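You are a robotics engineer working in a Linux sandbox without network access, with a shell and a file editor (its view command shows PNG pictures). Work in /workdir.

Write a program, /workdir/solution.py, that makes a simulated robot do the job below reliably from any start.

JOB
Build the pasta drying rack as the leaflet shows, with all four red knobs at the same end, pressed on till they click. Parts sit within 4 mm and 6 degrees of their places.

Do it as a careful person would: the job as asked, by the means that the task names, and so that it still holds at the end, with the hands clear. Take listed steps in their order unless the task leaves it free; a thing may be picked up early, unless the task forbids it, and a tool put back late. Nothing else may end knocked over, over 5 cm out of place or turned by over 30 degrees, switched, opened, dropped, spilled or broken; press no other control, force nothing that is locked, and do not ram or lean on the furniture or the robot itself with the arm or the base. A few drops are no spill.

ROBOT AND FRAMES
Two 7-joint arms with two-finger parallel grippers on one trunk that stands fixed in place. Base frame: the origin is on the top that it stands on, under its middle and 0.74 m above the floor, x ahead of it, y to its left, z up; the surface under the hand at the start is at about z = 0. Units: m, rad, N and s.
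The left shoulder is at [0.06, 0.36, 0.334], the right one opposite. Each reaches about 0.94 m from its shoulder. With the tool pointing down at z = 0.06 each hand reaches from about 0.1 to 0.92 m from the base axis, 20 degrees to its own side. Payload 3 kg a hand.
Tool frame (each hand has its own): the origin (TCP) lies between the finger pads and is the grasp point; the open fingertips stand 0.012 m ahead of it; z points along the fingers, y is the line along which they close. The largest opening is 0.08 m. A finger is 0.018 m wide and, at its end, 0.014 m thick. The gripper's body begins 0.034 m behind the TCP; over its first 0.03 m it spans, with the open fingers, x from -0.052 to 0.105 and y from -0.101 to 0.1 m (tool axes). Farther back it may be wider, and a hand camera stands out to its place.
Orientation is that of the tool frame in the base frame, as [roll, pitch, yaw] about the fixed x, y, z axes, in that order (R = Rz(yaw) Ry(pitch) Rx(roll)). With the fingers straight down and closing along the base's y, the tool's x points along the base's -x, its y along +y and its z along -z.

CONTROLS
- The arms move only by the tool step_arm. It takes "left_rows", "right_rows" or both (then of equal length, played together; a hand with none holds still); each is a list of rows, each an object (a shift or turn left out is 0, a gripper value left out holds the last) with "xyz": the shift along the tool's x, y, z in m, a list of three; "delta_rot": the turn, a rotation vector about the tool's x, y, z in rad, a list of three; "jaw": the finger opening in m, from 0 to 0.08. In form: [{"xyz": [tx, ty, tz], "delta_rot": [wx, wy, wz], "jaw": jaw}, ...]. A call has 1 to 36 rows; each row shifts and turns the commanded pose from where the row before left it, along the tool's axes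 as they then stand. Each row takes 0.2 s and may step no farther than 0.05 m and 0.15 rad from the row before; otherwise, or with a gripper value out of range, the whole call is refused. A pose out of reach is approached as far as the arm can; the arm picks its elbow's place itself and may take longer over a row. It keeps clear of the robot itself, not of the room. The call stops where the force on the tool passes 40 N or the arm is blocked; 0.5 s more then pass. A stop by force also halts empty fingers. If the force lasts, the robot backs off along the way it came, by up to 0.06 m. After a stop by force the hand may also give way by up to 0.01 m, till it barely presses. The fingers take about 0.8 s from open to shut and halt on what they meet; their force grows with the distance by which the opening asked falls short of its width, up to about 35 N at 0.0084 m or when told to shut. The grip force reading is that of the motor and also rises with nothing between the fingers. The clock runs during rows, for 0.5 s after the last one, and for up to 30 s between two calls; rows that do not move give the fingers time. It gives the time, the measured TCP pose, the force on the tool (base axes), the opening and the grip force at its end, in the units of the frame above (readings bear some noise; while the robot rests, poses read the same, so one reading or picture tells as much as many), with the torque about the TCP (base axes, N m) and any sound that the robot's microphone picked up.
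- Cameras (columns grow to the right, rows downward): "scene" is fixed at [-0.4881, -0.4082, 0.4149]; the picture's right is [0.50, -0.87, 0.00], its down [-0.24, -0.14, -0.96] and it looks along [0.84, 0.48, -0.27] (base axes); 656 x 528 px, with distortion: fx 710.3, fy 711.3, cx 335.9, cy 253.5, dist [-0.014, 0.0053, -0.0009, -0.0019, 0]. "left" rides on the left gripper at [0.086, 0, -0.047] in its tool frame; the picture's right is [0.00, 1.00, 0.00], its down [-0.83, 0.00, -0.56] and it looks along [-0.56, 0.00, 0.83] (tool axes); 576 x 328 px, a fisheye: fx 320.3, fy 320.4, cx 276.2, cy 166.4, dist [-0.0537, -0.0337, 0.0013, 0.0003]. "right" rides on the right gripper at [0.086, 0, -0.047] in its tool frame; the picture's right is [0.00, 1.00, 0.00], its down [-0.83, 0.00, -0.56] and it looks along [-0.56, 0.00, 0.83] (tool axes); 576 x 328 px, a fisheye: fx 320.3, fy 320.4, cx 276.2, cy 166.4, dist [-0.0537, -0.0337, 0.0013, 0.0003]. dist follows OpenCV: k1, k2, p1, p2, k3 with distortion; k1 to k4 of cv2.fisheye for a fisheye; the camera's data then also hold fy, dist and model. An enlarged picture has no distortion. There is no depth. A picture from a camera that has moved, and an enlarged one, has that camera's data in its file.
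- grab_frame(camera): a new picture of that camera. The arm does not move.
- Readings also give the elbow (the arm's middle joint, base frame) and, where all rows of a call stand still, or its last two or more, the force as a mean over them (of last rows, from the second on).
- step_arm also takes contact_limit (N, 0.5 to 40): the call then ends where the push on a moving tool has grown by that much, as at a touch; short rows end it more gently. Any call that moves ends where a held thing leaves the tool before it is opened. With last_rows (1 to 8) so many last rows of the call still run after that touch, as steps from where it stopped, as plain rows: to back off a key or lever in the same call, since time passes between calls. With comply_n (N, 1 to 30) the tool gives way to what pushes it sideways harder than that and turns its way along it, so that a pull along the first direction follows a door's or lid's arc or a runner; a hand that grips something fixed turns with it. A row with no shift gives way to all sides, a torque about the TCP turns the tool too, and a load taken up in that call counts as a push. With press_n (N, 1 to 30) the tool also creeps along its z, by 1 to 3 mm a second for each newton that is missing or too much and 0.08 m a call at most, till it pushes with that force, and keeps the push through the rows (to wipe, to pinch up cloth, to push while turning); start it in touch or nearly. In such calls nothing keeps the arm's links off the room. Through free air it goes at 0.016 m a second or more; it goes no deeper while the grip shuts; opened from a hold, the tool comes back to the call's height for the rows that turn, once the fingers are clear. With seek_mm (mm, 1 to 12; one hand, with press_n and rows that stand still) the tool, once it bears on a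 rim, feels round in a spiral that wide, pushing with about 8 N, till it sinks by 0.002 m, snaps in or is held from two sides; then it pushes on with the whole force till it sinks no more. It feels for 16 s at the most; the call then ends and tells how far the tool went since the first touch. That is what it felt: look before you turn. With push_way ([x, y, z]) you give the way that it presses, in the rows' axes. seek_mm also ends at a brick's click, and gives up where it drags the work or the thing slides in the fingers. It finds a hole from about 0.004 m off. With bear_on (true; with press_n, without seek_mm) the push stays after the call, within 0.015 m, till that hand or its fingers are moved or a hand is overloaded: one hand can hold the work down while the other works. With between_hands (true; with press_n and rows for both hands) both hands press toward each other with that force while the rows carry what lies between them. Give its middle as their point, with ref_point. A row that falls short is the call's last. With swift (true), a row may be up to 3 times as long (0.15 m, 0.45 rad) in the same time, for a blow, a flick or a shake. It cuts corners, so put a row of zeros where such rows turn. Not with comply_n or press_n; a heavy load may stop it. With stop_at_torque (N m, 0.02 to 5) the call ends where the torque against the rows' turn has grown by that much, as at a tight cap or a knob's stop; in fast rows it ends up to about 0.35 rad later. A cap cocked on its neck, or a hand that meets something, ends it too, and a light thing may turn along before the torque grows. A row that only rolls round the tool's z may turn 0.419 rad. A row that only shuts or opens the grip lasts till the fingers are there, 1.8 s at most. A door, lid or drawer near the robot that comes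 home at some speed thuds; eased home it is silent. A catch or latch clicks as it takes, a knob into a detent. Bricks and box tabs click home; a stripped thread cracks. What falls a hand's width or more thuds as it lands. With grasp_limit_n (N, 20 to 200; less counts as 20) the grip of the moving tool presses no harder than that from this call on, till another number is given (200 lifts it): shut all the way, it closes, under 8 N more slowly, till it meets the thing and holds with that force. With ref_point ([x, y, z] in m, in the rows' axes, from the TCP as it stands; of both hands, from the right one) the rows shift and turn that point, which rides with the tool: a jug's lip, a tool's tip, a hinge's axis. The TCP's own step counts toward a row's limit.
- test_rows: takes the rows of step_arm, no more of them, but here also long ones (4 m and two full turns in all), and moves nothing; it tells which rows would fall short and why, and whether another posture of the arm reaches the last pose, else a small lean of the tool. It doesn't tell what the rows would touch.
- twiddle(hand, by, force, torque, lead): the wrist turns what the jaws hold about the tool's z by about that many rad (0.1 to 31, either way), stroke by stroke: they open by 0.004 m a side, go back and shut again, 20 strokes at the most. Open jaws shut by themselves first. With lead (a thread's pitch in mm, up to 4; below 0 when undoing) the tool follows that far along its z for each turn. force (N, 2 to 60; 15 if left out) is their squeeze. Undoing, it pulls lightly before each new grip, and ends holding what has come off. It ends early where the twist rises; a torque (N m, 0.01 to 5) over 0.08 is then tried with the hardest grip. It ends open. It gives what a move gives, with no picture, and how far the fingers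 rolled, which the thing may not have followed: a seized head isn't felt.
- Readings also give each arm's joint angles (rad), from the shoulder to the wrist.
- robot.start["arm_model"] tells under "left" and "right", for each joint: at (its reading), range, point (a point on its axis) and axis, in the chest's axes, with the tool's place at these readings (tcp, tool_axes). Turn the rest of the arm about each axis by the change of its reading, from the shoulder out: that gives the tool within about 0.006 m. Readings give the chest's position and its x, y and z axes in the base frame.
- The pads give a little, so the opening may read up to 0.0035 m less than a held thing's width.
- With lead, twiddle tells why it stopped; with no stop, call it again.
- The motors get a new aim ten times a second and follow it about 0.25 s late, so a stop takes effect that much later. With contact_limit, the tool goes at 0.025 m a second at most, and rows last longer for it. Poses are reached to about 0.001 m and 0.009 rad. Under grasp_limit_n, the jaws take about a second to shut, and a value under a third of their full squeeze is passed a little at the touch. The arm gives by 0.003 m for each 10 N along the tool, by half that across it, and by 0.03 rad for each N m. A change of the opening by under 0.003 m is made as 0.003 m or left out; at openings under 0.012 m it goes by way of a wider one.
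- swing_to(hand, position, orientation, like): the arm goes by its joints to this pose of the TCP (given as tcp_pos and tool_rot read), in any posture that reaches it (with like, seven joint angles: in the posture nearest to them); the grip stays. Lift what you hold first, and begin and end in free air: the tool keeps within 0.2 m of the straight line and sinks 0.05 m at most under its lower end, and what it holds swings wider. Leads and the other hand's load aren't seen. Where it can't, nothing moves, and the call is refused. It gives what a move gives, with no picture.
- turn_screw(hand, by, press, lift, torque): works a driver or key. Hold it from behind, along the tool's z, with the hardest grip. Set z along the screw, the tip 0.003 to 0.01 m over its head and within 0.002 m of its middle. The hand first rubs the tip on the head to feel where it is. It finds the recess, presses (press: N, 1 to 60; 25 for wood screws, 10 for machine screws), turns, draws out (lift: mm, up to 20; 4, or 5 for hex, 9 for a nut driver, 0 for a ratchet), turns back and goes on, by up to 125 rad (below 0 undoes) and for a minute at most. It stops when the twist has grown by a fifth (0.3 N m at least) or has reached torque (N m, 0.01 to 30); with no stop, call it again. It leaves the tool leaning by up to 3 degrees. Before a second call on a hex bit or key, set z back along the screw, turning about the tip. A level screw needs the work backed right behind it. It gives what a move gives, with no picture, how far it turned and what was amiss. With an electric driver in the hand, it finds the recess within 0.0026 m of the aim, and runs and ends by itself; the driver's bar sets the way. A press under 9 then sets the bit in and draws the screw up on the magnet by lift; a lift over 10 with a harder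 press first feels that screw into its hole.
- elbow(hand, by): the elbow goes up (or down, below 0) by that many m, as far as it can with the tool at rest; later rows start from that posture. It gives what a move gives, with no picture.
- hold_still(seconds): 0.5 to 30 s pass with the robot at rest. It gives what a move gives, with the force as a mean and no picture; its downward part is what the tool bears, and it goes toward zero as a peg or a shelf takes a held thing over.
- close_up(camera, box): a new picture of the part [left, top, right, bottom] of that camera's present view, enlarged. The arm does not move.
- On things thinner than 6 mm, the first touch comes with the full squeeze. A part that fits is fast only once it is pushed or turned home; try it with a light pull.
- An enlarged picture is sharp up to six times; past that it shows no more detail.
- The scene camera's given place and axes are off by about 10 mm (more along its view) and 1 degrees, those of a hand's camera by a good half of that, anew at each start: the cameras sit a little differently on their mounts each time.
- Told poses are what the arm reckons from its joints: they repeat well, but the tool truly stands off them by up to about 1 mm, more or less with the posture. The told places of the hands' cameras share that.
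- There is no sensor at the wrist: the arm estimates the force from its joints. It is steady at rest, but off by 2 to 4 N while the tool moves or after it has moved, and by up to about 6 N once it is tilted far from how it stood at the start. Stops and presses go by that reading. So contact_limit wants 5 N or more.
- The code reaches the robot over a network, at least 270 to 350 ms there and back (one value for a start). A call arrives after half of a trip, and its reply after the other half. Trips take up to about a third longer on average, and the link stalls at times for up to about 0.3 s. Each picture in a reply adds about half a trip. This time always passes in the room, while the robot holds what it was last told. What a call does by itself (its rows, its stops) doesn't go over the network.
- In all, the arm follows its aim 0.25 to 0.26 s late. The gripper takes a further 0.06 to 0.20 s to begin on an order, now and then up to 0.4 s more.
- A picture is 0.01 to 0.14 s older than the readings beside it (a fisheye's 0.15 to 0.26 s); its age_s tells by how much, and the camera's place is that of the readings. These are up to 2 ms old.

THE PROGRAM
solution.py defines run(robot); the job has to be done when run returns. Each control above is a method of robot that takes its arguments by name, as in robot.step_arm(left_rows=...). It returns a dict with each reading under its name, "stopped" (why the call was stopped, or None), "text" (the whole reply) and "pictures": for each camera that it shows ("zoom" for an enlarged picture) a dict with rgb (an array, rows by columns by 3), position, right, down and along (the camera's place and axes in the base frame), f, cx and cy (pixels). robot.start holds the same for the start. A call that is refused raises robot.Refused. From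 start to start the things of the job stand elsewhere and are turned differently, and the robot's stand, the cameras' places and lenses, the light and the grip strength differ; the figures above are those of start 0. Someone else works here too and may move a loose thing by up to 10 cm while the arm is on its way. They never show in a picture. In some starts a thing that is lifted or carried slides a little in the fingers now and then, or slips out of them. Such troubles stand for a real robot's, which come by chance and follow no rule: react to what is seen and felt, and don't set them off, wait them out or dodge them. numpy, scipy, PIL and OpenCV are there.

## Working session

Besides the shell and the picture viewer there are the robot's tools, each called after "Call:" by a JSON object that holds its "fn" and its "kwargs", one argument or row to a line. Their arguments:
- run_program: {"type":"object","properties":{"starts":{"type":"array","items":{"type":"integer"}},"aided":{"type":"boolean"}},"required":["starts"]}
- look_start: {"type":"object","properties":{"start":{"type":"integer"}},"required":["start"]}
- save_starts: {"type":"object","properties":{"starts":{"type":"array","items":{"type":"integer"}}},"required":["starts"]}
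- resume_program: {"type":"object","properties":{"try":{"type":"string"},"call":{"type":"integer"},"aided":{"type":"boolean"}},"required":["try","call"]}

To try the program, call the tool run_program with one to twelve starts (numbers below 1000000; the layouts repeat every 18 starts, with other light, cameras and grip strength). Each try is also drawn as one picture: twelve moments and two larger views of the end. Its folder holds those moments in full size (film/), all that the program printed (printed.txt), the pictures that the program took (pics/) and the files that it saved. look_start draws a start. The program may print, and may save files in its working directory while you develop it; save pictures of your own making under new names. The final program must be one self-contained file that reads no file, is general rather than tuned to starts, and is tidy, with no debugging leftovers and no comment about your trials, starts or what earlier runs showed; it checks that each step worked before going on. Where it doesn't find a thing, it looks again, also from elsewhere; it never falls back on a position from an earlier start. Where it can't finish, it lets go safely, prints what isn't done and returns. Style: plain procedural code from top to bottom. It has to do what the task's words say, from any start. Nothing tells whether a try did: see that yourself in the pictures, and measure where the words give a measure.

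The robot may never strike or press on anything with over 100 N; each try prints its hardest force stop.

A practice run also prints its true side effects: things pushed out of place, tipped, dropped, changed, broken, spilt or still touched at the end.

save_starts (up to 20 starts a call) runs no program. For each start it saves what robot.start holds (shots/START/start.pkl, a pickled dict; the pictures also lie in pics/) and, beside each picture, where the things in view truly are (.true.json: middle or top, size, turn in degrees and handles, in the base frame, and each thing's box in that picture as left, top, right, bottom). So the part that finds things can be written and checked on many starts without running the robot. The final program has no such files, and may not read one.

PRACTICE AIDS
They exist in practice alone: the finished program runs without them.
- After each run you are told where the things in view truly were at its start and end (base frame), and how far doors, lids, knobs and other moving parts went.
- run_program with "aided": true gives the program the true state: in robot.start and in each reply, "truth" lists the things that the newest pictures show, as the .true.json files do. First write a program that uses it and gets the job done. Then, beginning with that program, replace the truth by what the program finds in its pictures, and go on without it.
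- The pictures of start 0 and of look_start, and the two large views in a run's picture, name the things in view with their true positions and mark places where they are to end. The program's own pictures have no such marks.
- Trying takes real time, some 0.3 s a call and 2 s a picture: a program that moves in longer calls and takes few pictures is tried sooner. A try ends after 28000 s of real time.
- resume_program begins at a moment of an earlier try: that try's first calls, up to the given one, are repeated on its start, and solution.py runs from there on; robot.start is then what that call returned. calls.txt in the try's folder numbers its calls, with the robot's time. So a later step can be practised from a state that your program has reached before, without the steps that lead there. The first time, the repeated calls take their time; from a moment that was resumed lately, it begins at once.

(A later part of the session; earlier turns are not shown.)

```bash
cd /workdir && cat src/e_handle.py src/f_base.py
```

```text
# ---------------------------------------------------------------- handling parts

HOVER = 0.05
UP = np.array([0, 0, HOVER])
PLAY = {'base': (0.003, 0.003, 0.001, 0.002, 0.002, 0.02), 'upright': (0.003, 0.003, 0.0015, 0.01, 0.02, 0.02),
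        'tray': (0.003, 0.002, 0.002, 0.02, 0.02, 0.02), 'rod': (0.004, 0.001, 0.001, 0, 0.005, 0.005),
        'knob': (0.003, 0.001, 0.001, 0, 0.02, 0.02)}  # how far a fitted part may have moved since it was seen


def next_loose(hand, shape):
    """The loose part of this shape that lies farthest from the hand's shoulder, looked at closely."""
    for looker in (hand, hand, OTHER[hand]):
        if missing(shape):
            survey(shape)
        require(loose(shape), f'no {shape.name} is to be seen')
        thing = max(loose(shape), key=lambda other: norm(other.pose[:2, 3] - S.arm[hand].points[0, :2]))
        park(OTHER[looker])
        with suppress(Setback):
            thing = examine(looker, thing)
            park(OTHER[hand])
            return thing
        S.in_vain += 1
    raise Setback(f'no {shape.name} is where it seemed to be')


def close_on(hand, thing, grasp, width, jaw, way_out=UP):
    """Goes near a thing, makes sure that it is still there, goes in and shuts the fingers on it."""
    set_jaw(hand, jaw)
    require(travel(hand, frame(way_out) @ thing.pose @ grasp), f'the way to the {thing.shape.name} is blocked')
    picture = snap(hand, (thing.pose @ grasp)[:3, 3], np.clip(thing.shape.radius + 0.02, 0.07, 0.11))
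    spread = in_own_axes(thing.pose, (0.002, 0.002, 0.0005, 0.003, 0.003, 0.02))
    pose, share = locate([picture], thing.shape, thing.pose, spread, apart=[thing])
    unmoved = norm(gap(pose, thing.pose)[:3]) < 0.0035
    require(share > (LEAST_SHARE[thing.shape.name] if unmoved else 0.85), f'the {thing.shape.name} has been moved')
    thing.pose = pose
    if not move(hand, pose @ grasp, step=0.0045, contact_limit=10):
        S.barred.append(pose @ grasp)
        raise Setback(f'the fingers met something beside the {thing.shape.name}')
    require(abs(set_jaw(hand, 0) - width) < 0.004, f'the fingers missed the {thing.shape.name}')


def make_way(hand, poses):
    """Sends the other hand to its rest if it stands too near these poses of this one."""
    if not reachable(hand, poses, opening(hand), S.things, 0):
        park(OTHER[hand])


def let_go(hand, jaw, away):
    set_jaw(hand, jaw)
    S.held[hand] = None
    make_way(hand, [frame(away) @ S.aim[hand]])
    slide(hand, away, step=0.012)
    S.haven[hand] = S.aim[hand]


def held_pose(hand):
    return tool(hand) @ S.held[hand].pose


def gripping(hand):
    return opening(hand) > S.held[hand].width - 0.004


def check_grip(hand):
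    require(gripping(hand), f'the {S.held[hand].shape.name} slipped out of the fingers')


def can_hold(hand, thing, poses, grasp, jaw):
    """Whether the hand has room, with this grasp on the part, at each of the part's poses."""
    lowest = apply(poses[-1], thing.shape.edges[:, :3])[:, 2].min()
    floor, tools = BOARD * (lowest > 0.005), [pose @ grasp for pose in poses]
    return (apply(tools[-1], skin(finger_blocks(jaw), 1))[:, 2].min() > floor + 0.0005
            and apply(tools[-1], BODY_SKIN)[:, 2].min() > floor + 0.015
            and reachable(hand, tools, jaw, [thing]))


def ways_out(hand, thing, place, grasp, jaw):
    """Shifts by which the hand can draw the part from this place: upward, a knob also toward the wrist's side.

    There is none where the fingers do not come from above, or have met something before.
    """
    grip = place @ grasp
    ways = {'upright': [1.7 * UP, UP], 'knob': [UP, 0.4 * UP - HOVER * unit(grip[:3, 2] * (1, 1, 0.01))]}
    barred = any(norm(grip[:3, 3] - old[:3, 3]) < 0.004 and abs(grip[:3, 1] @ old[:3, 1]) > 0.9 for old in S.barred)
    if grip[2, 2] < -0.6 and not barred:
        for way in ways.get(thing.shape.name, [UP]):
            if can_hold(hand, thing, [frame(share * way) @ place for share in (1, 0.5, 0)], grasp, jaw):
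                yield way


def choose_grasp(hand, thing, start, grasps, turns, stops):
    """The first of the grasps (pose on the part, width, jaw) with which the hand can take the part at start
    and bring it to the stops, with the way out and the first of the part's symmetric turns that allows it."""
    for grasp, width, jaw in grasps:
        for way_out in ways_out(hand, thing, start, grasp, jaw):
            spins = (spin for spin in turns if can_hold(hand, thing, [s @ inv(spin) for s in stops], grasp, jaw))
            for spin in islice(spins, 1):
                if route(hand, frame(way_out) @ start @ grasp, jaw):
                    return grasp, width, jaw, way_out, spin
    return None


def take_hold(hand, thing, choice):
    grasp, width, jaw, way_out, spin = choice
    close_on(hand, thing, grasp, width, jaw, way_out)
    in_hand = inv(tool(hand)) @ thing.pose
    centred = shift(y=-(in_hand @ grasp)[1, 3]) @ in_hand @ spin
    S.held[hand] = SimpleNamespace(shape=thing.shape, pose=centred, width=width, jaw=jaw, source=thing.pose @ spin)


def pick(hand, thing, choice):
    take_hold(hand, thing, choice)
    forget(thing)
    S.emptied.append(thing)
    lifted = slide(hand, choice[3], step=0.008)
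    check_grip(hand)
    require(lifted, f'the {thing.shape.name} is stuck')


def carry(hand, place):
    arrived = travel(hand, place @ inv(S.held[hand].pose))
    check_grip(hand)
    require(arrived, f'the {S.held[hand].shape.name} could not be carried over')


def put_down(hand, place):
    carry(hand, frame(UP) @ place)
    slide(hand, -UP, step=0.003, contact_limit=8)
    note(S.held[hand].shape, place)
    let_go(hand, S.held[hand].jaw, UP)


def put_back(hand):
    if S.held[hand]:
        put_down(hand, S.held[hand].source)


def round_grasps(x, width, tilts, rolls):
    """Grasps across a round part at x, with the wrist leaning back along it by tilt and round it by roll."""
    return [(downward((x, 0, 0), 180, tilt, roll) @ shift(z=-short) @ way, width, width + 0.009)
            for roll, tilt, short, way in product(rolls, tilts, (-0.002, 0.002, 0.0045, 0.0075), EITHER_WAY[::-1])]


def knob_grasps(knob):
    """Grasps from above on a knob as it rests: by its ends or its sides, in its middle or off it."""
    plumb = inv(knob.pose) @ level(knob.pose[:3, 3], yaw_of(knob.pose))
    headings = range(0, 360, 30) if abs(knob.pose[2, 0]) > 0.5 else (90, -90, 0, 180)
    spots = [((off, 0, 0.0075), heading) for off in (0, 0.007, -0.007) for heading in headings]
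    return [(plumb @ turn('z', heading) @ downward(spot, 0, tilt), KNOB_HALF + KNOB_RADIUS, 0.029)
            for tilt in (0, 20, -20, 30, 40) for spot, heading in spots + [((0, 0, 0.014), h) for h in (90, -90)]]


def rolls(limit):
    return [turn('x', roll) for roll in sorted(range(-limit, limit + 1, 10), key=abs)]


def spare_places(shape):
    """Where a part can be laid down: at the places from which one was taken, a knob also on the bare table."""
    yield from (old.pose for old in S.emptied if old.shape is shape and vacant(shape, old.pose))
    if shape is KNOB:
        obstacles = clutter()
        park('right')
        spots = np.array(list(product(np.arange(0.14, 0.42, 0.02), np.arange(-0.16, 0.2, 0.04))))
        room = cdist(spots, np.vstack([obstacles, apply(S.base.pose, BASE.skin)[:, :2]])).min(1)
        yield from (level((*spots[i], KNOB_RADIUS), yaw) for i in np.argsort(-room) if room[i] > 0.04
                    for yaw in (-90, -135, 180, -45))


def rehandle(thing, grasps, turns, suits):
    """Has either hand move a part that lies awkwardly to a place that suits.

    A part that stands on end is set down aslant, so that it tips onto its side.
    """
    for hand in HANDS:
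        park(hand)
    usable = {hand: [(grasp, width, jaw) for grasp, width, jaw in grasps
                     if list(ways_out(hand, thing, thing.pose, grasp, jaw))] for hand in HANDS}
    for place in islice(filter(suits, spare_places(thing.shape)), 30):
        place = place @ turn('y', -30 * round(thing.pose[2, 0]))
        for hand in HANDS:
            choice = choose_grasp(hand, thing, thing.pose, usable[hand], turns, [frame(UP) @ place, place])
            if choice and route(hand, frame(UP) @ place @ inv(choice[4]) @ choice[0], choice[2]):
                pick(hand, thing, choice)
                return put_down(hand, place)
    S.barred = []
    raise Setback(f'the {thing.shape.name} lies where it cannot be taken')


def fetch(hand, shape, stops, grasps, turns, other_grasps=()):
    """Takes a loose part, unless it is in the hand already, so that it can be brought to the stops."""
    put_back(OTHER[hand])
    for _ in range(3):
        if S.held[hand]:
            return
        thing = next_loose(hand, shape)
        choice = choose_grasp(hand, thing, thing.pose, grasps, turns, stops)
        if choice:
            return pick(hand, thing, choice)
        anyhow = (knob_grasps(thing), rolls(180)) if shape is KNOB else (other_grasps or grasps, turns)
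        rehandle(thing, *anyhow, lambda place: choose_grasp(hand, thing, place, grasps, turns, stops))
    raise Setback(f'the {shape.name} cannot be held as it has to be')


def stereo(hand, spots, half, axis):
    """Two close-ups, from this hand's side and from well apart about the axis, that show all the spots."""
    middle, stations, pictures = np.mean(spots, axis=0), [], []
    for turned, elevation in product(range(-60, 61, 15), (25, 40, 55, 70)):
        poses = (viewpoint(hand, middle, turned - 90 * SIDE[hand], elevation, far) for far in (0.25, 0.32, 0.4))
        stations += islice((pose for pose in poses
                            if in_sight(pose @ S.eye[hand], np.array(spots), [hand_blocks(OTHER[hand])]).all()
                            and reachable(hand, [pose], opening(hand), margin=0.03)), 1)

    def merit(pair):
        rays = [middle - (pose @ S.eye[hand])[:3, 3] for pose in pair]
        return min(0.75, abs(np.cross(*unit(rays)) @ axis)) - 0.5 * norm(rays) - 0.03 * norm(gap(tool(hand), pair[0]))

    while len(pictures) < 2:
        pairs = list(product(stations, [picture.tool for picture in pictures] or stations))
        require(pairs, f'the {hand} hand found no place to watch from')
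        best = max(pairs, key=merit)[0]
        stations = [pose for pose in stations if pose is not best]
        if travel(hand, best):
            pictures.append(snap(hand, middle, half))
    return pictures


def move_rack(base_pose):
    moved = base_pose @ inv(S.base.pose)
    for thing in S.things:
        if thing.fitted:
            thing.pose = moved @ thing.pose


def crosswise(pose):
    """The pose of a base that lies flat at this place, with its x to the robot's right."""
    return level((*pose[:2, 3], BASE_TOP), yaw_of(pose) % 180 - 180)


def likely_poses(part):
    """Where a part of the rack may have got to: an upright leans and turns in its slot, the others slide."""
    x, y, _ = (inv(S.base.pose) @ part.pose)[:3, 3]
    y = min(HOLES, key=lambda hole: abs(hole - y))
    if part.shape is BASE:
        return [crosswise(part.pose) @ shift(0.007 * n) for n in range(-3, 4)]
    if part.shape is UPRIGHT:
        return [upright_place(SLOT_X * np.sign(x), 0, 1.1 * n, yaw) for n in range(-2, 6) for yaw in (-2, 0, 2)]
    if part.shape is TRAY:
        return [S.base.pose @ shift(0.002 * n) for n in range(-9, 10)]
    return [(rod_place if part.shape is ROD else knob_place)(y, 0.004 * n) for n in range(-2, 4)]


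def refit(pictures, part, pointing=0.):
    """Finds anew just where a part of the rack is."""
    play = np.multiply(PLAY[part.shape.name], (1, 1, len(pictures) > 1, 1, 1, 1))
    trials = sorted(likely_poses(part), key=lambda trial: norm(gap(trial, part.pose)))
    guess, _ = best_fit(pictures, part.shape, trials, play, 0.9, [part])
    pose, share = locate(pictures, part.shape, guess, play, WIDE[2:], [part], pointing)
    require(share > 0.5, f'the {part.shape.name} is not where it was')
    if part.shape is BASE:
        move_rack(pose)
    part.pose = pose


def refit_held(pictures, hand):
    """Finds how the part sits in the fingers now; it may have slid down and turned between them."""
    check_grip(hand)
    held = S.held[hand]
    trials = [shift(z=-0.005 * slid) @ tool(hand) @ turn('y', 3 * turned) @ held.pose
              for slid, turned in sorted(product(range(7), range(-7, 8)), key=norm)]
    spread = in_own_axes(held.pose, (0.003, 0.0015, 0.003, 0.01, 0.05, 0.01))
    pose, share = best_fit(pictures, held.shape, trials, spread, 0.7)
    require(share > 0.45, f'the {held.shape.name} is not to be made out in the fingers')
    held.pose = inv(tool(hand)) @ pose


def sight(hand, host, spots, half, axis):
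    """Has the other hand look from two sides at the held part and at the thing that it is to go into."""
    pictures = stereo(OTHER[hand], spots, half, axis)
    refit(pictures, host, 0.002)
    refit_held(pictures, hand)


def sits(pose, place, within=0.003):
    """Whether a part is at its place, apart from a turn about its own x."""
    return norm(gap(pose, place)[:3]) < within and abs(pose[:3, 0] @ place[:3, 0]) > np.cos(np.radians(4))


def steer(hand, places):
    """Takes the held part through the places in short moves, each of which brings it back on course."""
    tools = [place @ inv(S.held[hand].pose) for place in places]
    make_way(hand, tools)
    arrived = move(hand, tools[0], step=0.005, spin=0.05)
    for pose in tools[1:]:
        arrived = arrived and gripping(hand) and move(hand, pose @ inv(tool(hand)) @ S.aim[hand],
                                                      step=0.003, contact_limit=10)
    check_grip(hand)
    return arrived


# ---------------------------------------------------------------- step 1: the base

RIB_WIDTH, RIB_GRIP = 0.064, 0.0133


def clutter():
    """Points (x, y) of all that stands round the base."""
    picture = look_down('right', (0.3, 0.09, 0), 0.39, 0.55)
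    covered = cv2.morphologyEx((redness(picture) > 0.17).astype(np.uint8), cv2.MORPH_OPEN, np.ones((5, 5)))
    own = project(picture, apply(inv(picture.pose) @ S.base.pose, BASE.skin * (1.05, 1.1, 1)))
    cv2.fillConvexPoly(covered, cv2.convexHull(own.astype(np.int32)), 0)
    pixels = np.vstack([np.argwhere(covered > cv2.erode(covered, None))[::3], 12 * np.argwhere(covered[::12, ::12])])
    points = [on_plane(picture, pixels[:, ::-1], BOARD)]
    points += [apply(thing.pose, thing.shape.edges[::3, :3]) for thing in S.things if thing is not S.base]
    points += [circle(0, 0.085, 1, count=60)[:, [1, 2, 0]] + S.arm[hand].points[0] * (1, 1, 0) for hand in HANDS]
    points = np.vstack(points + [circle(0, 0.05, 1)[:, [1, 2, 0]]])
    return points[points[:, 2] < 0.06, :2]


def crowding(obstacles, places):
    """For the base at each of the places (x, y, yaw): near 0 if it stands well clear, over 1 if it touches."""
    local = (obstacles @ (1, 1j) - (places[:, :2] @ (1, 1j))[:, None]) * np.exp(-1j * np.radians(places[:, 2:]))
    return np.exp(-np.maximum(abs(local.real) - 0.125, abs(local.imag) - 0.06).min(1) / 0.005)


def base_ways(obstacles, pose):
    """Ways, the best first, on which the base can slide and turn to lie crosswise between the hands."""
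    wish = (min([0.37] + [leaflet.pose[0, 3] - 0.095 for leaflet in loose(LEAFLET)]), 0.06, -90)
    goals = np.array(list(product(np.arange(0.29, 0.42, 0.01), np.arange(-0.05, 0.25, 0.005), range(-100, -79, 5))))
    feed = goals[:, 0] - 0.33 * np.cos(np.radians(goals[:, 2]))  # how far ahead the left hand starts a rod
    awkward = abs(goals - wish) @ (0.6, 0.05, 0.0003) + 0.5 * abs(feed - wish[0])
    crowded = np.hstack([crowding(obstacles, some) for some in np.array_split(goals, 30)])
    goal = goals[np.argmin(crowded ** 2 + 0.2 * crowded + awkward)]
    start, ways = np.r_[pose[:2, 3], yaw_of(pose) % 180 - 180], []
    for x, y, yaw in product(np.arange(0.16, 0.42, 0.02), np.arange(-0.04, 0.24, 0.007), goal[2] + (0, 180, -180)):
        stops = np.array([start, (x, y, start[2]), (x, y, yaw), (*goal[:2], yaw)])
        ways.append(np.vstack([np.linspace(a, b, 2 + int(norm((b - a) * (100, 100, 0.25))))
                               for a, b in zip(stops, stops[1:])]))
    return sorted(ways, key=lambda way: crowding(obstacles, way).sum() + 0.003 * len(way))


def set_base():
    """Takes the base by its ribs and sets it where the rods can run from the left hand to the right."""
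    hand = 'right'
    S.base = next_loose(hand, BASE)
    obstacles = clutter()
    for way, heading in product(base_ways(obstacles, S.base.pose)[:80], (180, 0)):
        poses = [downward((x, y, BASE_TOP + RIB_GRIP), yaw + heading) for x, y, yaw in way]
        if reachable(hand, poses[::3], OPEN, apart=[S.base], margin=0.01):
            break
    else:
        raise Setback('there is no room to turn the base')
    lift = 0.005 + BOARD * (crowding(obstacles, way).max() > 0.2)  # where it is tight, over the boards' edges
    close_on(hand, S.base, inv(S.base.pose) @ poses[0], RIB_WIDTH, OPEN)
    grasp = inv(S.base.pose) @ tool(hand)
    slide(hand, (0, 0, lift), step=0.003)
    arrived = move(hand, *[shift(z=lift) @ pose for pose in poses], step=0.012, spin=0.08, contact_limit=10)
    if opening(hand) > RIB_WIDTH - 0.004:
        slide(hand, (0, 0, -lift), step=0.003)
    S.base.pose = crosswise(tool(hand) @ inv(grasp))
    let_go(hand, OPEN, (0, 0, 0.06))
    require(arrived, 'the base did not follow the hand')
    for hand in ('right', 'left'):
        park(OTHER[hand])
        calibrate_on_base(hand)
    enlist(S.base, 0)
```

```bash
cd /workdir && cat src/g_upright.py src/y_begin.py src/z_run.py
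```

```text
def rack_views(half):
    """Pictures of the rack from the front left and the front right."""
    middle, pictures = apply(S.base.pose, (0, 0, 0.065)) + 0.2 * sidestep(), []
    for hand in HANDS:
        park(OTHER[hand])
        stations = [(-h * SIDE[hand], e, d) for e in (55, 65, 75) for h in (30, 45, 15, 60) for d in (0.34, 0.42)]
        pictures.append(look(hand, middle, half, stations))
    return pictures


def inspect():
    """Makes sure that the fitted parts are there, finds just where, and gives the pictures."""
    pictures = rack_views(0.19)
    for part in S.rack.values():
        if part.shape is not TRAY:
            refit(pictures, part, 0.003 * (part is S.base))
    return pictures


# ---------------------------------------------------------------- step 2: the uprights

def upright_place(x, rise=0., lean=0., yaw=0.):
    return S.base.pose @ shift(x, 0, rise - SLOT_DEPTH) @ turn('y', lean) @ turn('z', yaw) @ shift(z=POST)


def bar_grasps(lowest):
    """Grasps on an upright's bar, down to that height as far as the hand's body allows."""
    tools = [downward((0, 0, 0), 90, tilt) for tilt in (0, 10, 15, 20, 25, 30)]
    return [(way @ shift(z=max(lowest, 0.021 - apply(pose, BODY_SKIN)[:, 2].min())) @ pose, 0.012, 0.034)
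            for pose in tools for way in EITHER_WAY]


def leg_grasps():
    """Grasps across the leg of an upright that lies on its face, with the wrist leaning toward the bar."""
    return [(side @ inv(FLAT) @ downward((0, -down, 0.009), 90, tilt) @ way, 0.04, 0.054)
            for down, tilt, side, way in product((0.04, 0.07), (35, 20, 0), EITHER_WAY, EITHER_WAY)]


def fit_upright(x):
    hand = 'right'
    fetch(hand, UPRIGHT, [upright_place(x, HOVER), upright_place(x)], bar_grasps(-0.009) + leg_grasps(), EITHER_WAY)
    carry(hand, upright_place(x, SLOT_DEPTH + 0.03))
    sight(hand, S.base, [apply(S.base.pose, (x, 0, z)) for z in (0.003, 0.06)], 0.13, (0, 0, 1))
    entered = steer(hand, [upright_place(x, SLOT_DEPTH + rise) for rise in (0.014, 0.008, 0.003, -0.006)])
    require(entered, 'the upright missed its slot')
    slide(hand, (0, 0, upright_place(x)[2, 3] - held_pose(hand)[2, 3] - 0.001), step=0.003, contact_limit=12)
    if not sits(held_pose(hand), upright_place(x)):
        refit_held([snap('left', apply(held_pose(hand), UPRIGHT.middle), 0.15)], hand)
    require(held_pose(hand)[2, 3] < upright_place(x, 0.003)[2, 3], 'the upright did not go down its slot')
    upright = note(UPRIGHT, upright_place(x))
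    let_go(hand, S.held[hand].jaw, -HOVER * tool(hand)[:3, 2])
    refit([snap('left', apply(upright.pose, UPRIGHT.middle), 0.15)], upright)
    enlist(upright, x)


# ---------------------------------------------------------------- step 3: the tray

TRAY_GRIP = 0.0265  # held this far off its middle, the hand and its camera fit between the uprights


def reach_between(hand, x, height):
    """Takes the hand down between the uprights, as near to x on the base as there is room."""
    x = np.sign(x) * np.clip(abs(x), TRAY_GRIP - 0.004, TRAY_GRIP + 0.004)
    down = S.base.pose @ downward((x, 0, height), 90 - 90 * np.sign(x))
    arrived = travel(hand, shift(z=0.17) @ down) and move(hand, shift(z=0.02) @ down, contact_limit=10)
    require(arrived, 'the way down between the uprights is blocked')
    move(hand, down, step=0.003, contact_limit=10)


def fit_tray():
    """Lays the tray between the base's ribs, and shifts it along them as long as it is off their middle."""
    hand, above = 'right', shift(z=0.17) @ S.base.pose
    grasps = [(way @ downward((TRAY_GRIP + off / 1000, 0, 0.018), 0), 0.05, 0.068)
              for off in sorted(range(-18, 19, 2), key=abs) for way in EITHER_WAY]
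    fetch(hand, TRAY, [above], grasps, EITHER_WAY)
    carry(hand, above)
    x, _, height = inv(S.held[hand].pose)[:3, 3]
    reach_between(hand, x, height)
    check_grip(hand)
    tray = note(TRAY, held_pose(hand))
    for left_to_go in range(4, -1, -1):
        let_go(hand, 0.068, (0, 0, 0.18))
        refit(inspect(), tray)
        if sits(tray.pose, S.base.pose, 0.002):
            return enlist(tray, 0)
        require(left_to_go, 'the tray is off its place')
        off = np.clip((inv(S.base.pose) @ tray.pose)[0, 3], -0.008, 0.008)
        reach_between(hand, np.sign(x) * TRAY_GRIP + off / 2, 0.02)
        set_jaw(hand, 0)
        slide(hand, -off * S.base.pose[:3, 0], step=0.002)
        tray.pose = frame(-off * S.base.pose[:3, 0]) @ tray.pose


# ---------------------------------------------------------------- step 4: the rods

SPAN = 2 * SLOT_X + 0.012  # over the outer faces of the uprights
TIP = (SHAFT, 0, 0)
BALANCE = 0.07  # drawn back this far, a rod rests in the first upright by itself


def rod_place(y, back=0.):
    """A rod's pose in the holes at y of both uprights, drawn back by that much from where it is to end."""
    start, end = (apply(inv(S.base.pose) @ S.rack['upright', x].pose, (0, y, 0)) for x in (-SLOT_X, SLOT_X))
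    along = unit(end - start)
    side = unit(np.cross((0, 0, 1), along))
    return S.base.pose @ frame(start - (start[0] + SPAN / 2 + back) * along, np.c_[along, side, np.cross(along, side)])


def hole_place(x, y):
    """The mouth of the hole at y in the upright at x, with its x along the rod that is to go in."""
    return frame(apply(S.rack['upright', x].pose, (-0.006, y, 0)), rod_place(y)[:3, :3])


def enter_hole(x, y):
    """Puts the held rod's tip into an upright's hole. A tip that misses only pushes the upright away."""
    hand, upright = 'left', S.rack['upright', x]

    def places(*depths):
        return [hole_place(x, y) @ shift(depth - SHAFT) for depth in depths]

    steer(hand, places(-0.025))
    spots = apply(hole_place(x, y), [(-0.03, 0, 0), (0.013, 0, 0)])
    sight(hand, upright, spots, 0.11, upright.pose[:3, 0])
    lean = apply(inv(upright_place(x)) @ upright.pose, (0, y, 0))[0]
    steer(hand, places(-0.017, -0.01, -0.005, -0.003, -0.0015))
    push = rod_place(y)[:3, 0] * (0.013 - lean)
    slide(hand, push, step=0.0015, contact_limit=8)
    refit([snap('right', spots[1], 0.11)], upright)
    if apply(inv(hole_place(x, y)) @ held_pose(hand), TIP)[0] < 0.004:
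        slide(hand, -push, step=0.003)
        raise Setback('the rod missed its hole')


def thread_rod(y):
    """Puts a rod through the first upright as far as it takes to balance, and lets go."""
    hand = 'left'
    by_shaft = round_grasps(0.056, 0.01, (0, 15, 30), (0, 10, -10))
    by_head = round_grasps(-0.0115, 0.0186, (10, 20, 30, 45, 0), (0, 10, -10))
    anyhow = [grasp for x in (0.11, 0.185) for grasp in round_grasps(x, 0.01, (0, -20, 20, -35, 35), (0,))]
    stops = [rod_place(y, back) for back in (SHAFT + 0.03, 0.15, BALANCE)]
    fetch(hand, ROD, stops, by_shaft + by_head, rolls(50), anyhow)
    carry(hand, rod_place(y, SHAFT + 0.03))
    enter_hole(-SLOT_X, y)
    require(steer(hand, [rod_place(y, back) for back in (0.18, 0.13, 0.09, BALANCE)]), 'the rod sticks')
    S.threaded = note(ROD, held_pose(hand), fitted=True)
    let_go(hand, 0.03, -0.04 * tool(hand)[:3, 2])


def find_threaded(y):
    """Finds how the threaded rod hangs in the first upright."""
    rod, hole = S.threaded, hole_place(-SLOT_X, y)
    pictures = stereo('right', apply(hole, [(0.04, 0, 0), (0.13, 0, 0)]), 0.15, hole[:3, 0])
    trials = [hole @ turn('y', dip) @ turn('z', yaw) @ shift((inv(hole) @ rod.pose)[0, 3])
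              for yaw, dip in sorted(product(range(-8, 9, 2), repeat=2), key=norm)]
    spread = (0.004, 0.001, 0.001, 0, 0.02, 0.02)
    aimed, _ = best_fit(pictures, ROD, trials, spread, 0.7)
    rod.pose, share = best_fit(pictures, ROD, [aimed @ shift(0.005 * n) for n in range(-4, 5)], spread, 1)
    if share < 0.5:
        forget(rod)
        S.threaded = None
        raise Setback('the rod has come out of the upright')


def lay_fingers(hand, rod, end):
    """Lays the side of the shut fingers against an end of the rod, whose x points into the rack."""
    set_jaw(hand, 0)
    start = end @ shift(-0.028)
    for tilt, spin in product((0, 20, 40), rolls(50)):
        touch = spin @ downward((0, 0, 0), 0, -tilt) @ shift(0.009, 0, -0.009 if tilt else -0.003)
        if reachable(hand, [start @ touch, end @ touch], 0, [rod]) and travel(hand, start @ touch):
            require(move(hand, end @ touch, step=0.004, contact_limit=10), f'the {hand} fingers met something')
            return
    raise Setback(f'the {hand} hand does not get to the end of the rod')


def fit_rod(y):
    """Threads a rod, then takes it anew near its tip, where it can be guided into the second upright."""
    hand = 'left'
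    inspect()
    for earlier in HOLES[:HOLES.index(y)]:  # rods work their way back as the uprights rock in their slots
        lay_fingers(hand, S.rack['rod', earlier], rod_place(earlier, HEAD))
        move(hand, S.haven[hand], step=0.01)
        S.rack['rod', earlier].pose = rod_place(earlier)
    if not S.threaded:
        thread_rod(y)
    find_threaded(y)
    park('right')
    rod = S.threaded
    choice = choose_grasp(hand, rod, rod.pose, round_grasps(0.16, 0.01, (0, 10, 20), (0, 10, -10)),
                          [frame()], [rod_place(y, 0.04), rod_place(y, 0.003)])
    require(choice, 'the threaded rod is out of reach')
    take_hold(hand, rod, choice)
    try:
        enter_hole(SLOT_X, y)
        steer(hand, [rod_place(y, back) for back in (0.008, -0.001)])
    finally:
        rod.pose = held_pose(hand)
        let_go(hand, 0.03, (0, 0, HOVER))
    require(sits(rod.pose, rod_place(y), 0.008), 'the rod does not go all the way')
    rod.pose, S.threaded = rod_place(y), None
    enlist(rod, y)


# ---------------------------------------------------------------- step 5: the knobs

KNOB_SEAT = SHAFT - 0.002  # where the middle of a knob that has clicked lies on its rod


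def knob_place(y, back=0.):
    """A knob's pose on its rod, which rests on the bottoms of its holes."""
    return rod_place(y) @ shift(KNOB_SEAT + back, 0, -0.0006)


def slip_knob_on(y):
    """Slips a knob over its rod's tip and lets go, while the left hand backs the rod's head."""
    hand = 'right'
    by_sides = [(downward((0.002, 0, 0.008), 180), 2 * KNOB_RADIUS, 0.0265)]  # just over the rails of its cradle
    fetch(hand, KNOB, [knob_place(y, 0.048), knob_place(y, 0.001)], by_sides, rolls(40))
    carry(hand, knob_place(y, 0.048))
    spots = apply(knob_place(y), [(-0.018, 0, 0.02), (0.038, 0, 0)])
    sight(hand, S.rack['upright', SLOT_X], spots, 0.11, rod_place(y)[:3, 0])
    lay_fingers('left', S.rack['rod', y], rod_place(y, HEAD))
    S.heard = []
    steer(hand, [knob_place(y, back) for back in (0.028, 0.02, 0.014, 0.008, 0.0005)])
    require(sits(held_pose(hand), knob_place(y), 0.0045), 'the knob does not go over the rod')
    let_go(hand, 0.031, 0.03 * rod_place(y)[:3, 0])


def clicked():
    return any('snap' in sound or 'click' in sound for sound in S.heard)


def fit_knob(y):
    """Presses a knob on with the right fingers till it clicks; the left ones make up for what they give."""
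    if looks_like(inspect()[1], KNOB, knob_place(y, 0.001)):
        lay_fingers('left', S.rack['rod', y], rod_place(y, HEAD))
    else:
        slip_knob_on(y)
    along, stand = rod_place(y)[:3, 0], tool('left')[:3, 3]
    lay_fingers('right', S.rack['rod', y], knob_place(y, KNOB_HALF + 0.002) @ turn('z', 180))
    for _ in range(20):
        give = (stand - tool('left')[:3, 3]) @ along
        slide_both(left=np.clip(give, 0, 0.001) * along, right=-0.0008 * along)
        if clicked() or S.read['stopped'] or force('right') @ along > 33:
            break
    slide_both(12, left=-0.024 * along, right=0.024 * along)
    require(clicked(), 'the knob did not click')
    enlist(note(KNOB, knob_place(y)), y)


# ---------------------------------------------------------------- truing up

def stands_true():
    """Whether the uprights and the knobs, and with them the rods, are seen at their places."""
    inspect()
    knob_row = upright_place(KNOB_SEAT - SPAN / 2 - 0.0005)
    return (all(sits(S.rack['upright', x].pose, upright_place(x)) for x in (-SLOT_X, SLOT_X))
            and all(sits(S.rack['knob', y].pose, knob_row @ shift(y=y)) for y in HOLES))


def true_up():
    """Sets the uprights, which have play in their slots, plumb: leans both to their stops and brings them back."""
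    hand, upright = 'right', S.rack['upright', SLOT_X]
    if not stands_true():
        choice = choose_grasp(hand, upright, upright.pose, bar_grasps(0.018), [frame()], [upright.pose])
        require(choice, 'the upright is out of reach')
        close_on(hand, upright, *choice[:4])
        move(hand, *(upright_place(SLOT_X, lean=lean) @ choice[0] for lean in (2.2, 0)), step=0.001, contact_limit=8)
        let_go(hand, choice[2], (0, 0, HOVER))
        require(stands_true(), 'the rack does not stand true')


# ---------------------------------------------------------------- the job

def begin(robot):
    start = robot.start
    S.robot, S.read, S.lens = robot, dict(start), start['pictures']
    S.chest, S.heard, S.in_vain = frame(start['chest position']), [], 0
    S.things, S.emptied, S.barred, S.rack, S.threaded = [], [], [], {}, None
    S.table_low, S.table_high = np.array([-2., -2, 0]), np.array([2., 2, 2])
    S.arm, S.aim, S.haven, S.eye, S.held, S.mounts, S.table = {}, {}, {}, {}, {}, {}, {}
    for hand in HANDS:
        arm = start['arm_model'][hand]
        low, high = np.array(arm['range']).T
        S.arm[hand] = SimpleNamespace(
            at=np.array(arm['at']), low=low + 0.04, high=high - 0.04, points=np.array(arm['point']),
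            axes=unit(np.array(arm['axis'])),
            tool=frame(arm['tcp'], Rotation.from_matrix(np.transpose(arm['tool_axes'])).as_matrix()))
        S.aim[hand], S.haven[hand], S.held[hand], S.mounts[hand] = tool(hand), tool(hand), None, {}
        S.eye[hand] = inv(tool(hand)) @ told_pose(S.lens[hand])


def look_around():
    """Gets to know the table and the cameras, and finds the parts."""
    for hand in HANDS:
        slide(hand, (0, 0, max(0, 0.4 - tool(hand)[2, 3])), step=0.04)
    for hand in HANDS:
        travel(hand, downward((0.4, 0.36 * SIDE[hand], 0.4), 0), False)
    for hand in HANDS:
        measure_table(hand)
        calibrate_on_fingers(hand)
    survey(LEAFLET, BASE, UPRIGHT, TRAY, ROD, KNOB)


def draw_back(hand):
    """Takes a hand back to where it last stood in free air, with its part if it still has it."""
    if S.held[hand] and not gripping(hand):
        S.held[hand] = None
    if not S.held[hand] and opening(hand) > 0.003 and S.read[hand + '_finger_force'] > 10:
        set_jaw(hand, min(OPEN, opening(hand) + 0.01))
    move(hand, S.haven[hand], step=0.008, contact_limit=15)


def find_rack():
    """Finds the base anew, wherever it has been pushed, and the fitted parts with it."""
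    pictures, fits = rack_views(0.27), []
    for guess in [S.base.pose] + [pose for picture in pictures for _, pose in guesses(picture, BASE)]:
        move_rack(crosswise(guess))
        move_rack(locate(pictures, BASE, S.base.pose, PLAY['base'], WIDE, [S.base])[0])
        shares = [locate(pictures, part.shape, part.pose, PLAY[part.shape.name], WIDE, [part])[1]
                  for part in S.rack.values() if part.shape.hides]
        fits.append((S.base.pose, sum(shares)))
    move_rack(max(fits, key=lambda item: item[1])[0])
    inspect()


def attempt(step, *arguments, tries=9):
    """Does a step. After a setback it draws back, looks at the rack and begins anew, now and then with a new grip."""
    for count in range(tries):
        try:
            if count % 4 == 3:
                for hand in HANDS:
                    put_back(hand)
            if count and S.rack:
                find_rack()
            return step(*arguments)
        except Setback as trouble:
            print(f'Setback: {trouble}.')
            S.in_vain += 1
            for hand in HANDS:
                draw_back(hand)
    raise Setback(f'{tries} tries have failed')


def clear_hands():
    """Lays down what a hand still holds where it was taken from, and takes both hands out of the way."""
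    for hand in sorted(HANDS, key=lambda hand: bool(S.held[hand])):
        try:
            put_back(hand)
            require(park(hand), 'its way is blocked')
        except Setback as trouble:
            print(f'The {hand} hand is not at its rest: {trouble}.')


def run(robot):
    begin(robot)
    steps = [('finding the parts', look_around), ('setting the base', set_base),
             *((f'upright {n}', fit_upright, x) for n, x in enumerate((-SLOT_X, SLOT_X), 1)),
             ('the tray', fit_tray),
             *((f'rod {n}', fit_rod, y) for n, y in enumerate(HOLES, 1)),
             *((f'knob {n}', fit_knob, y) for n, y in enumerate(HOLES, 1)),
             ('truing up', true_up)]
    try:
        while steps:
            attempt(*steps[0][1:])
            steps.pop(0)
        print('The rack is built.')
    except Setback as trouble:
        print(f'Giving up, as {trouble}. Not done: {", ".join(step[0] for step in steps)}.')
    clear_hands()
```

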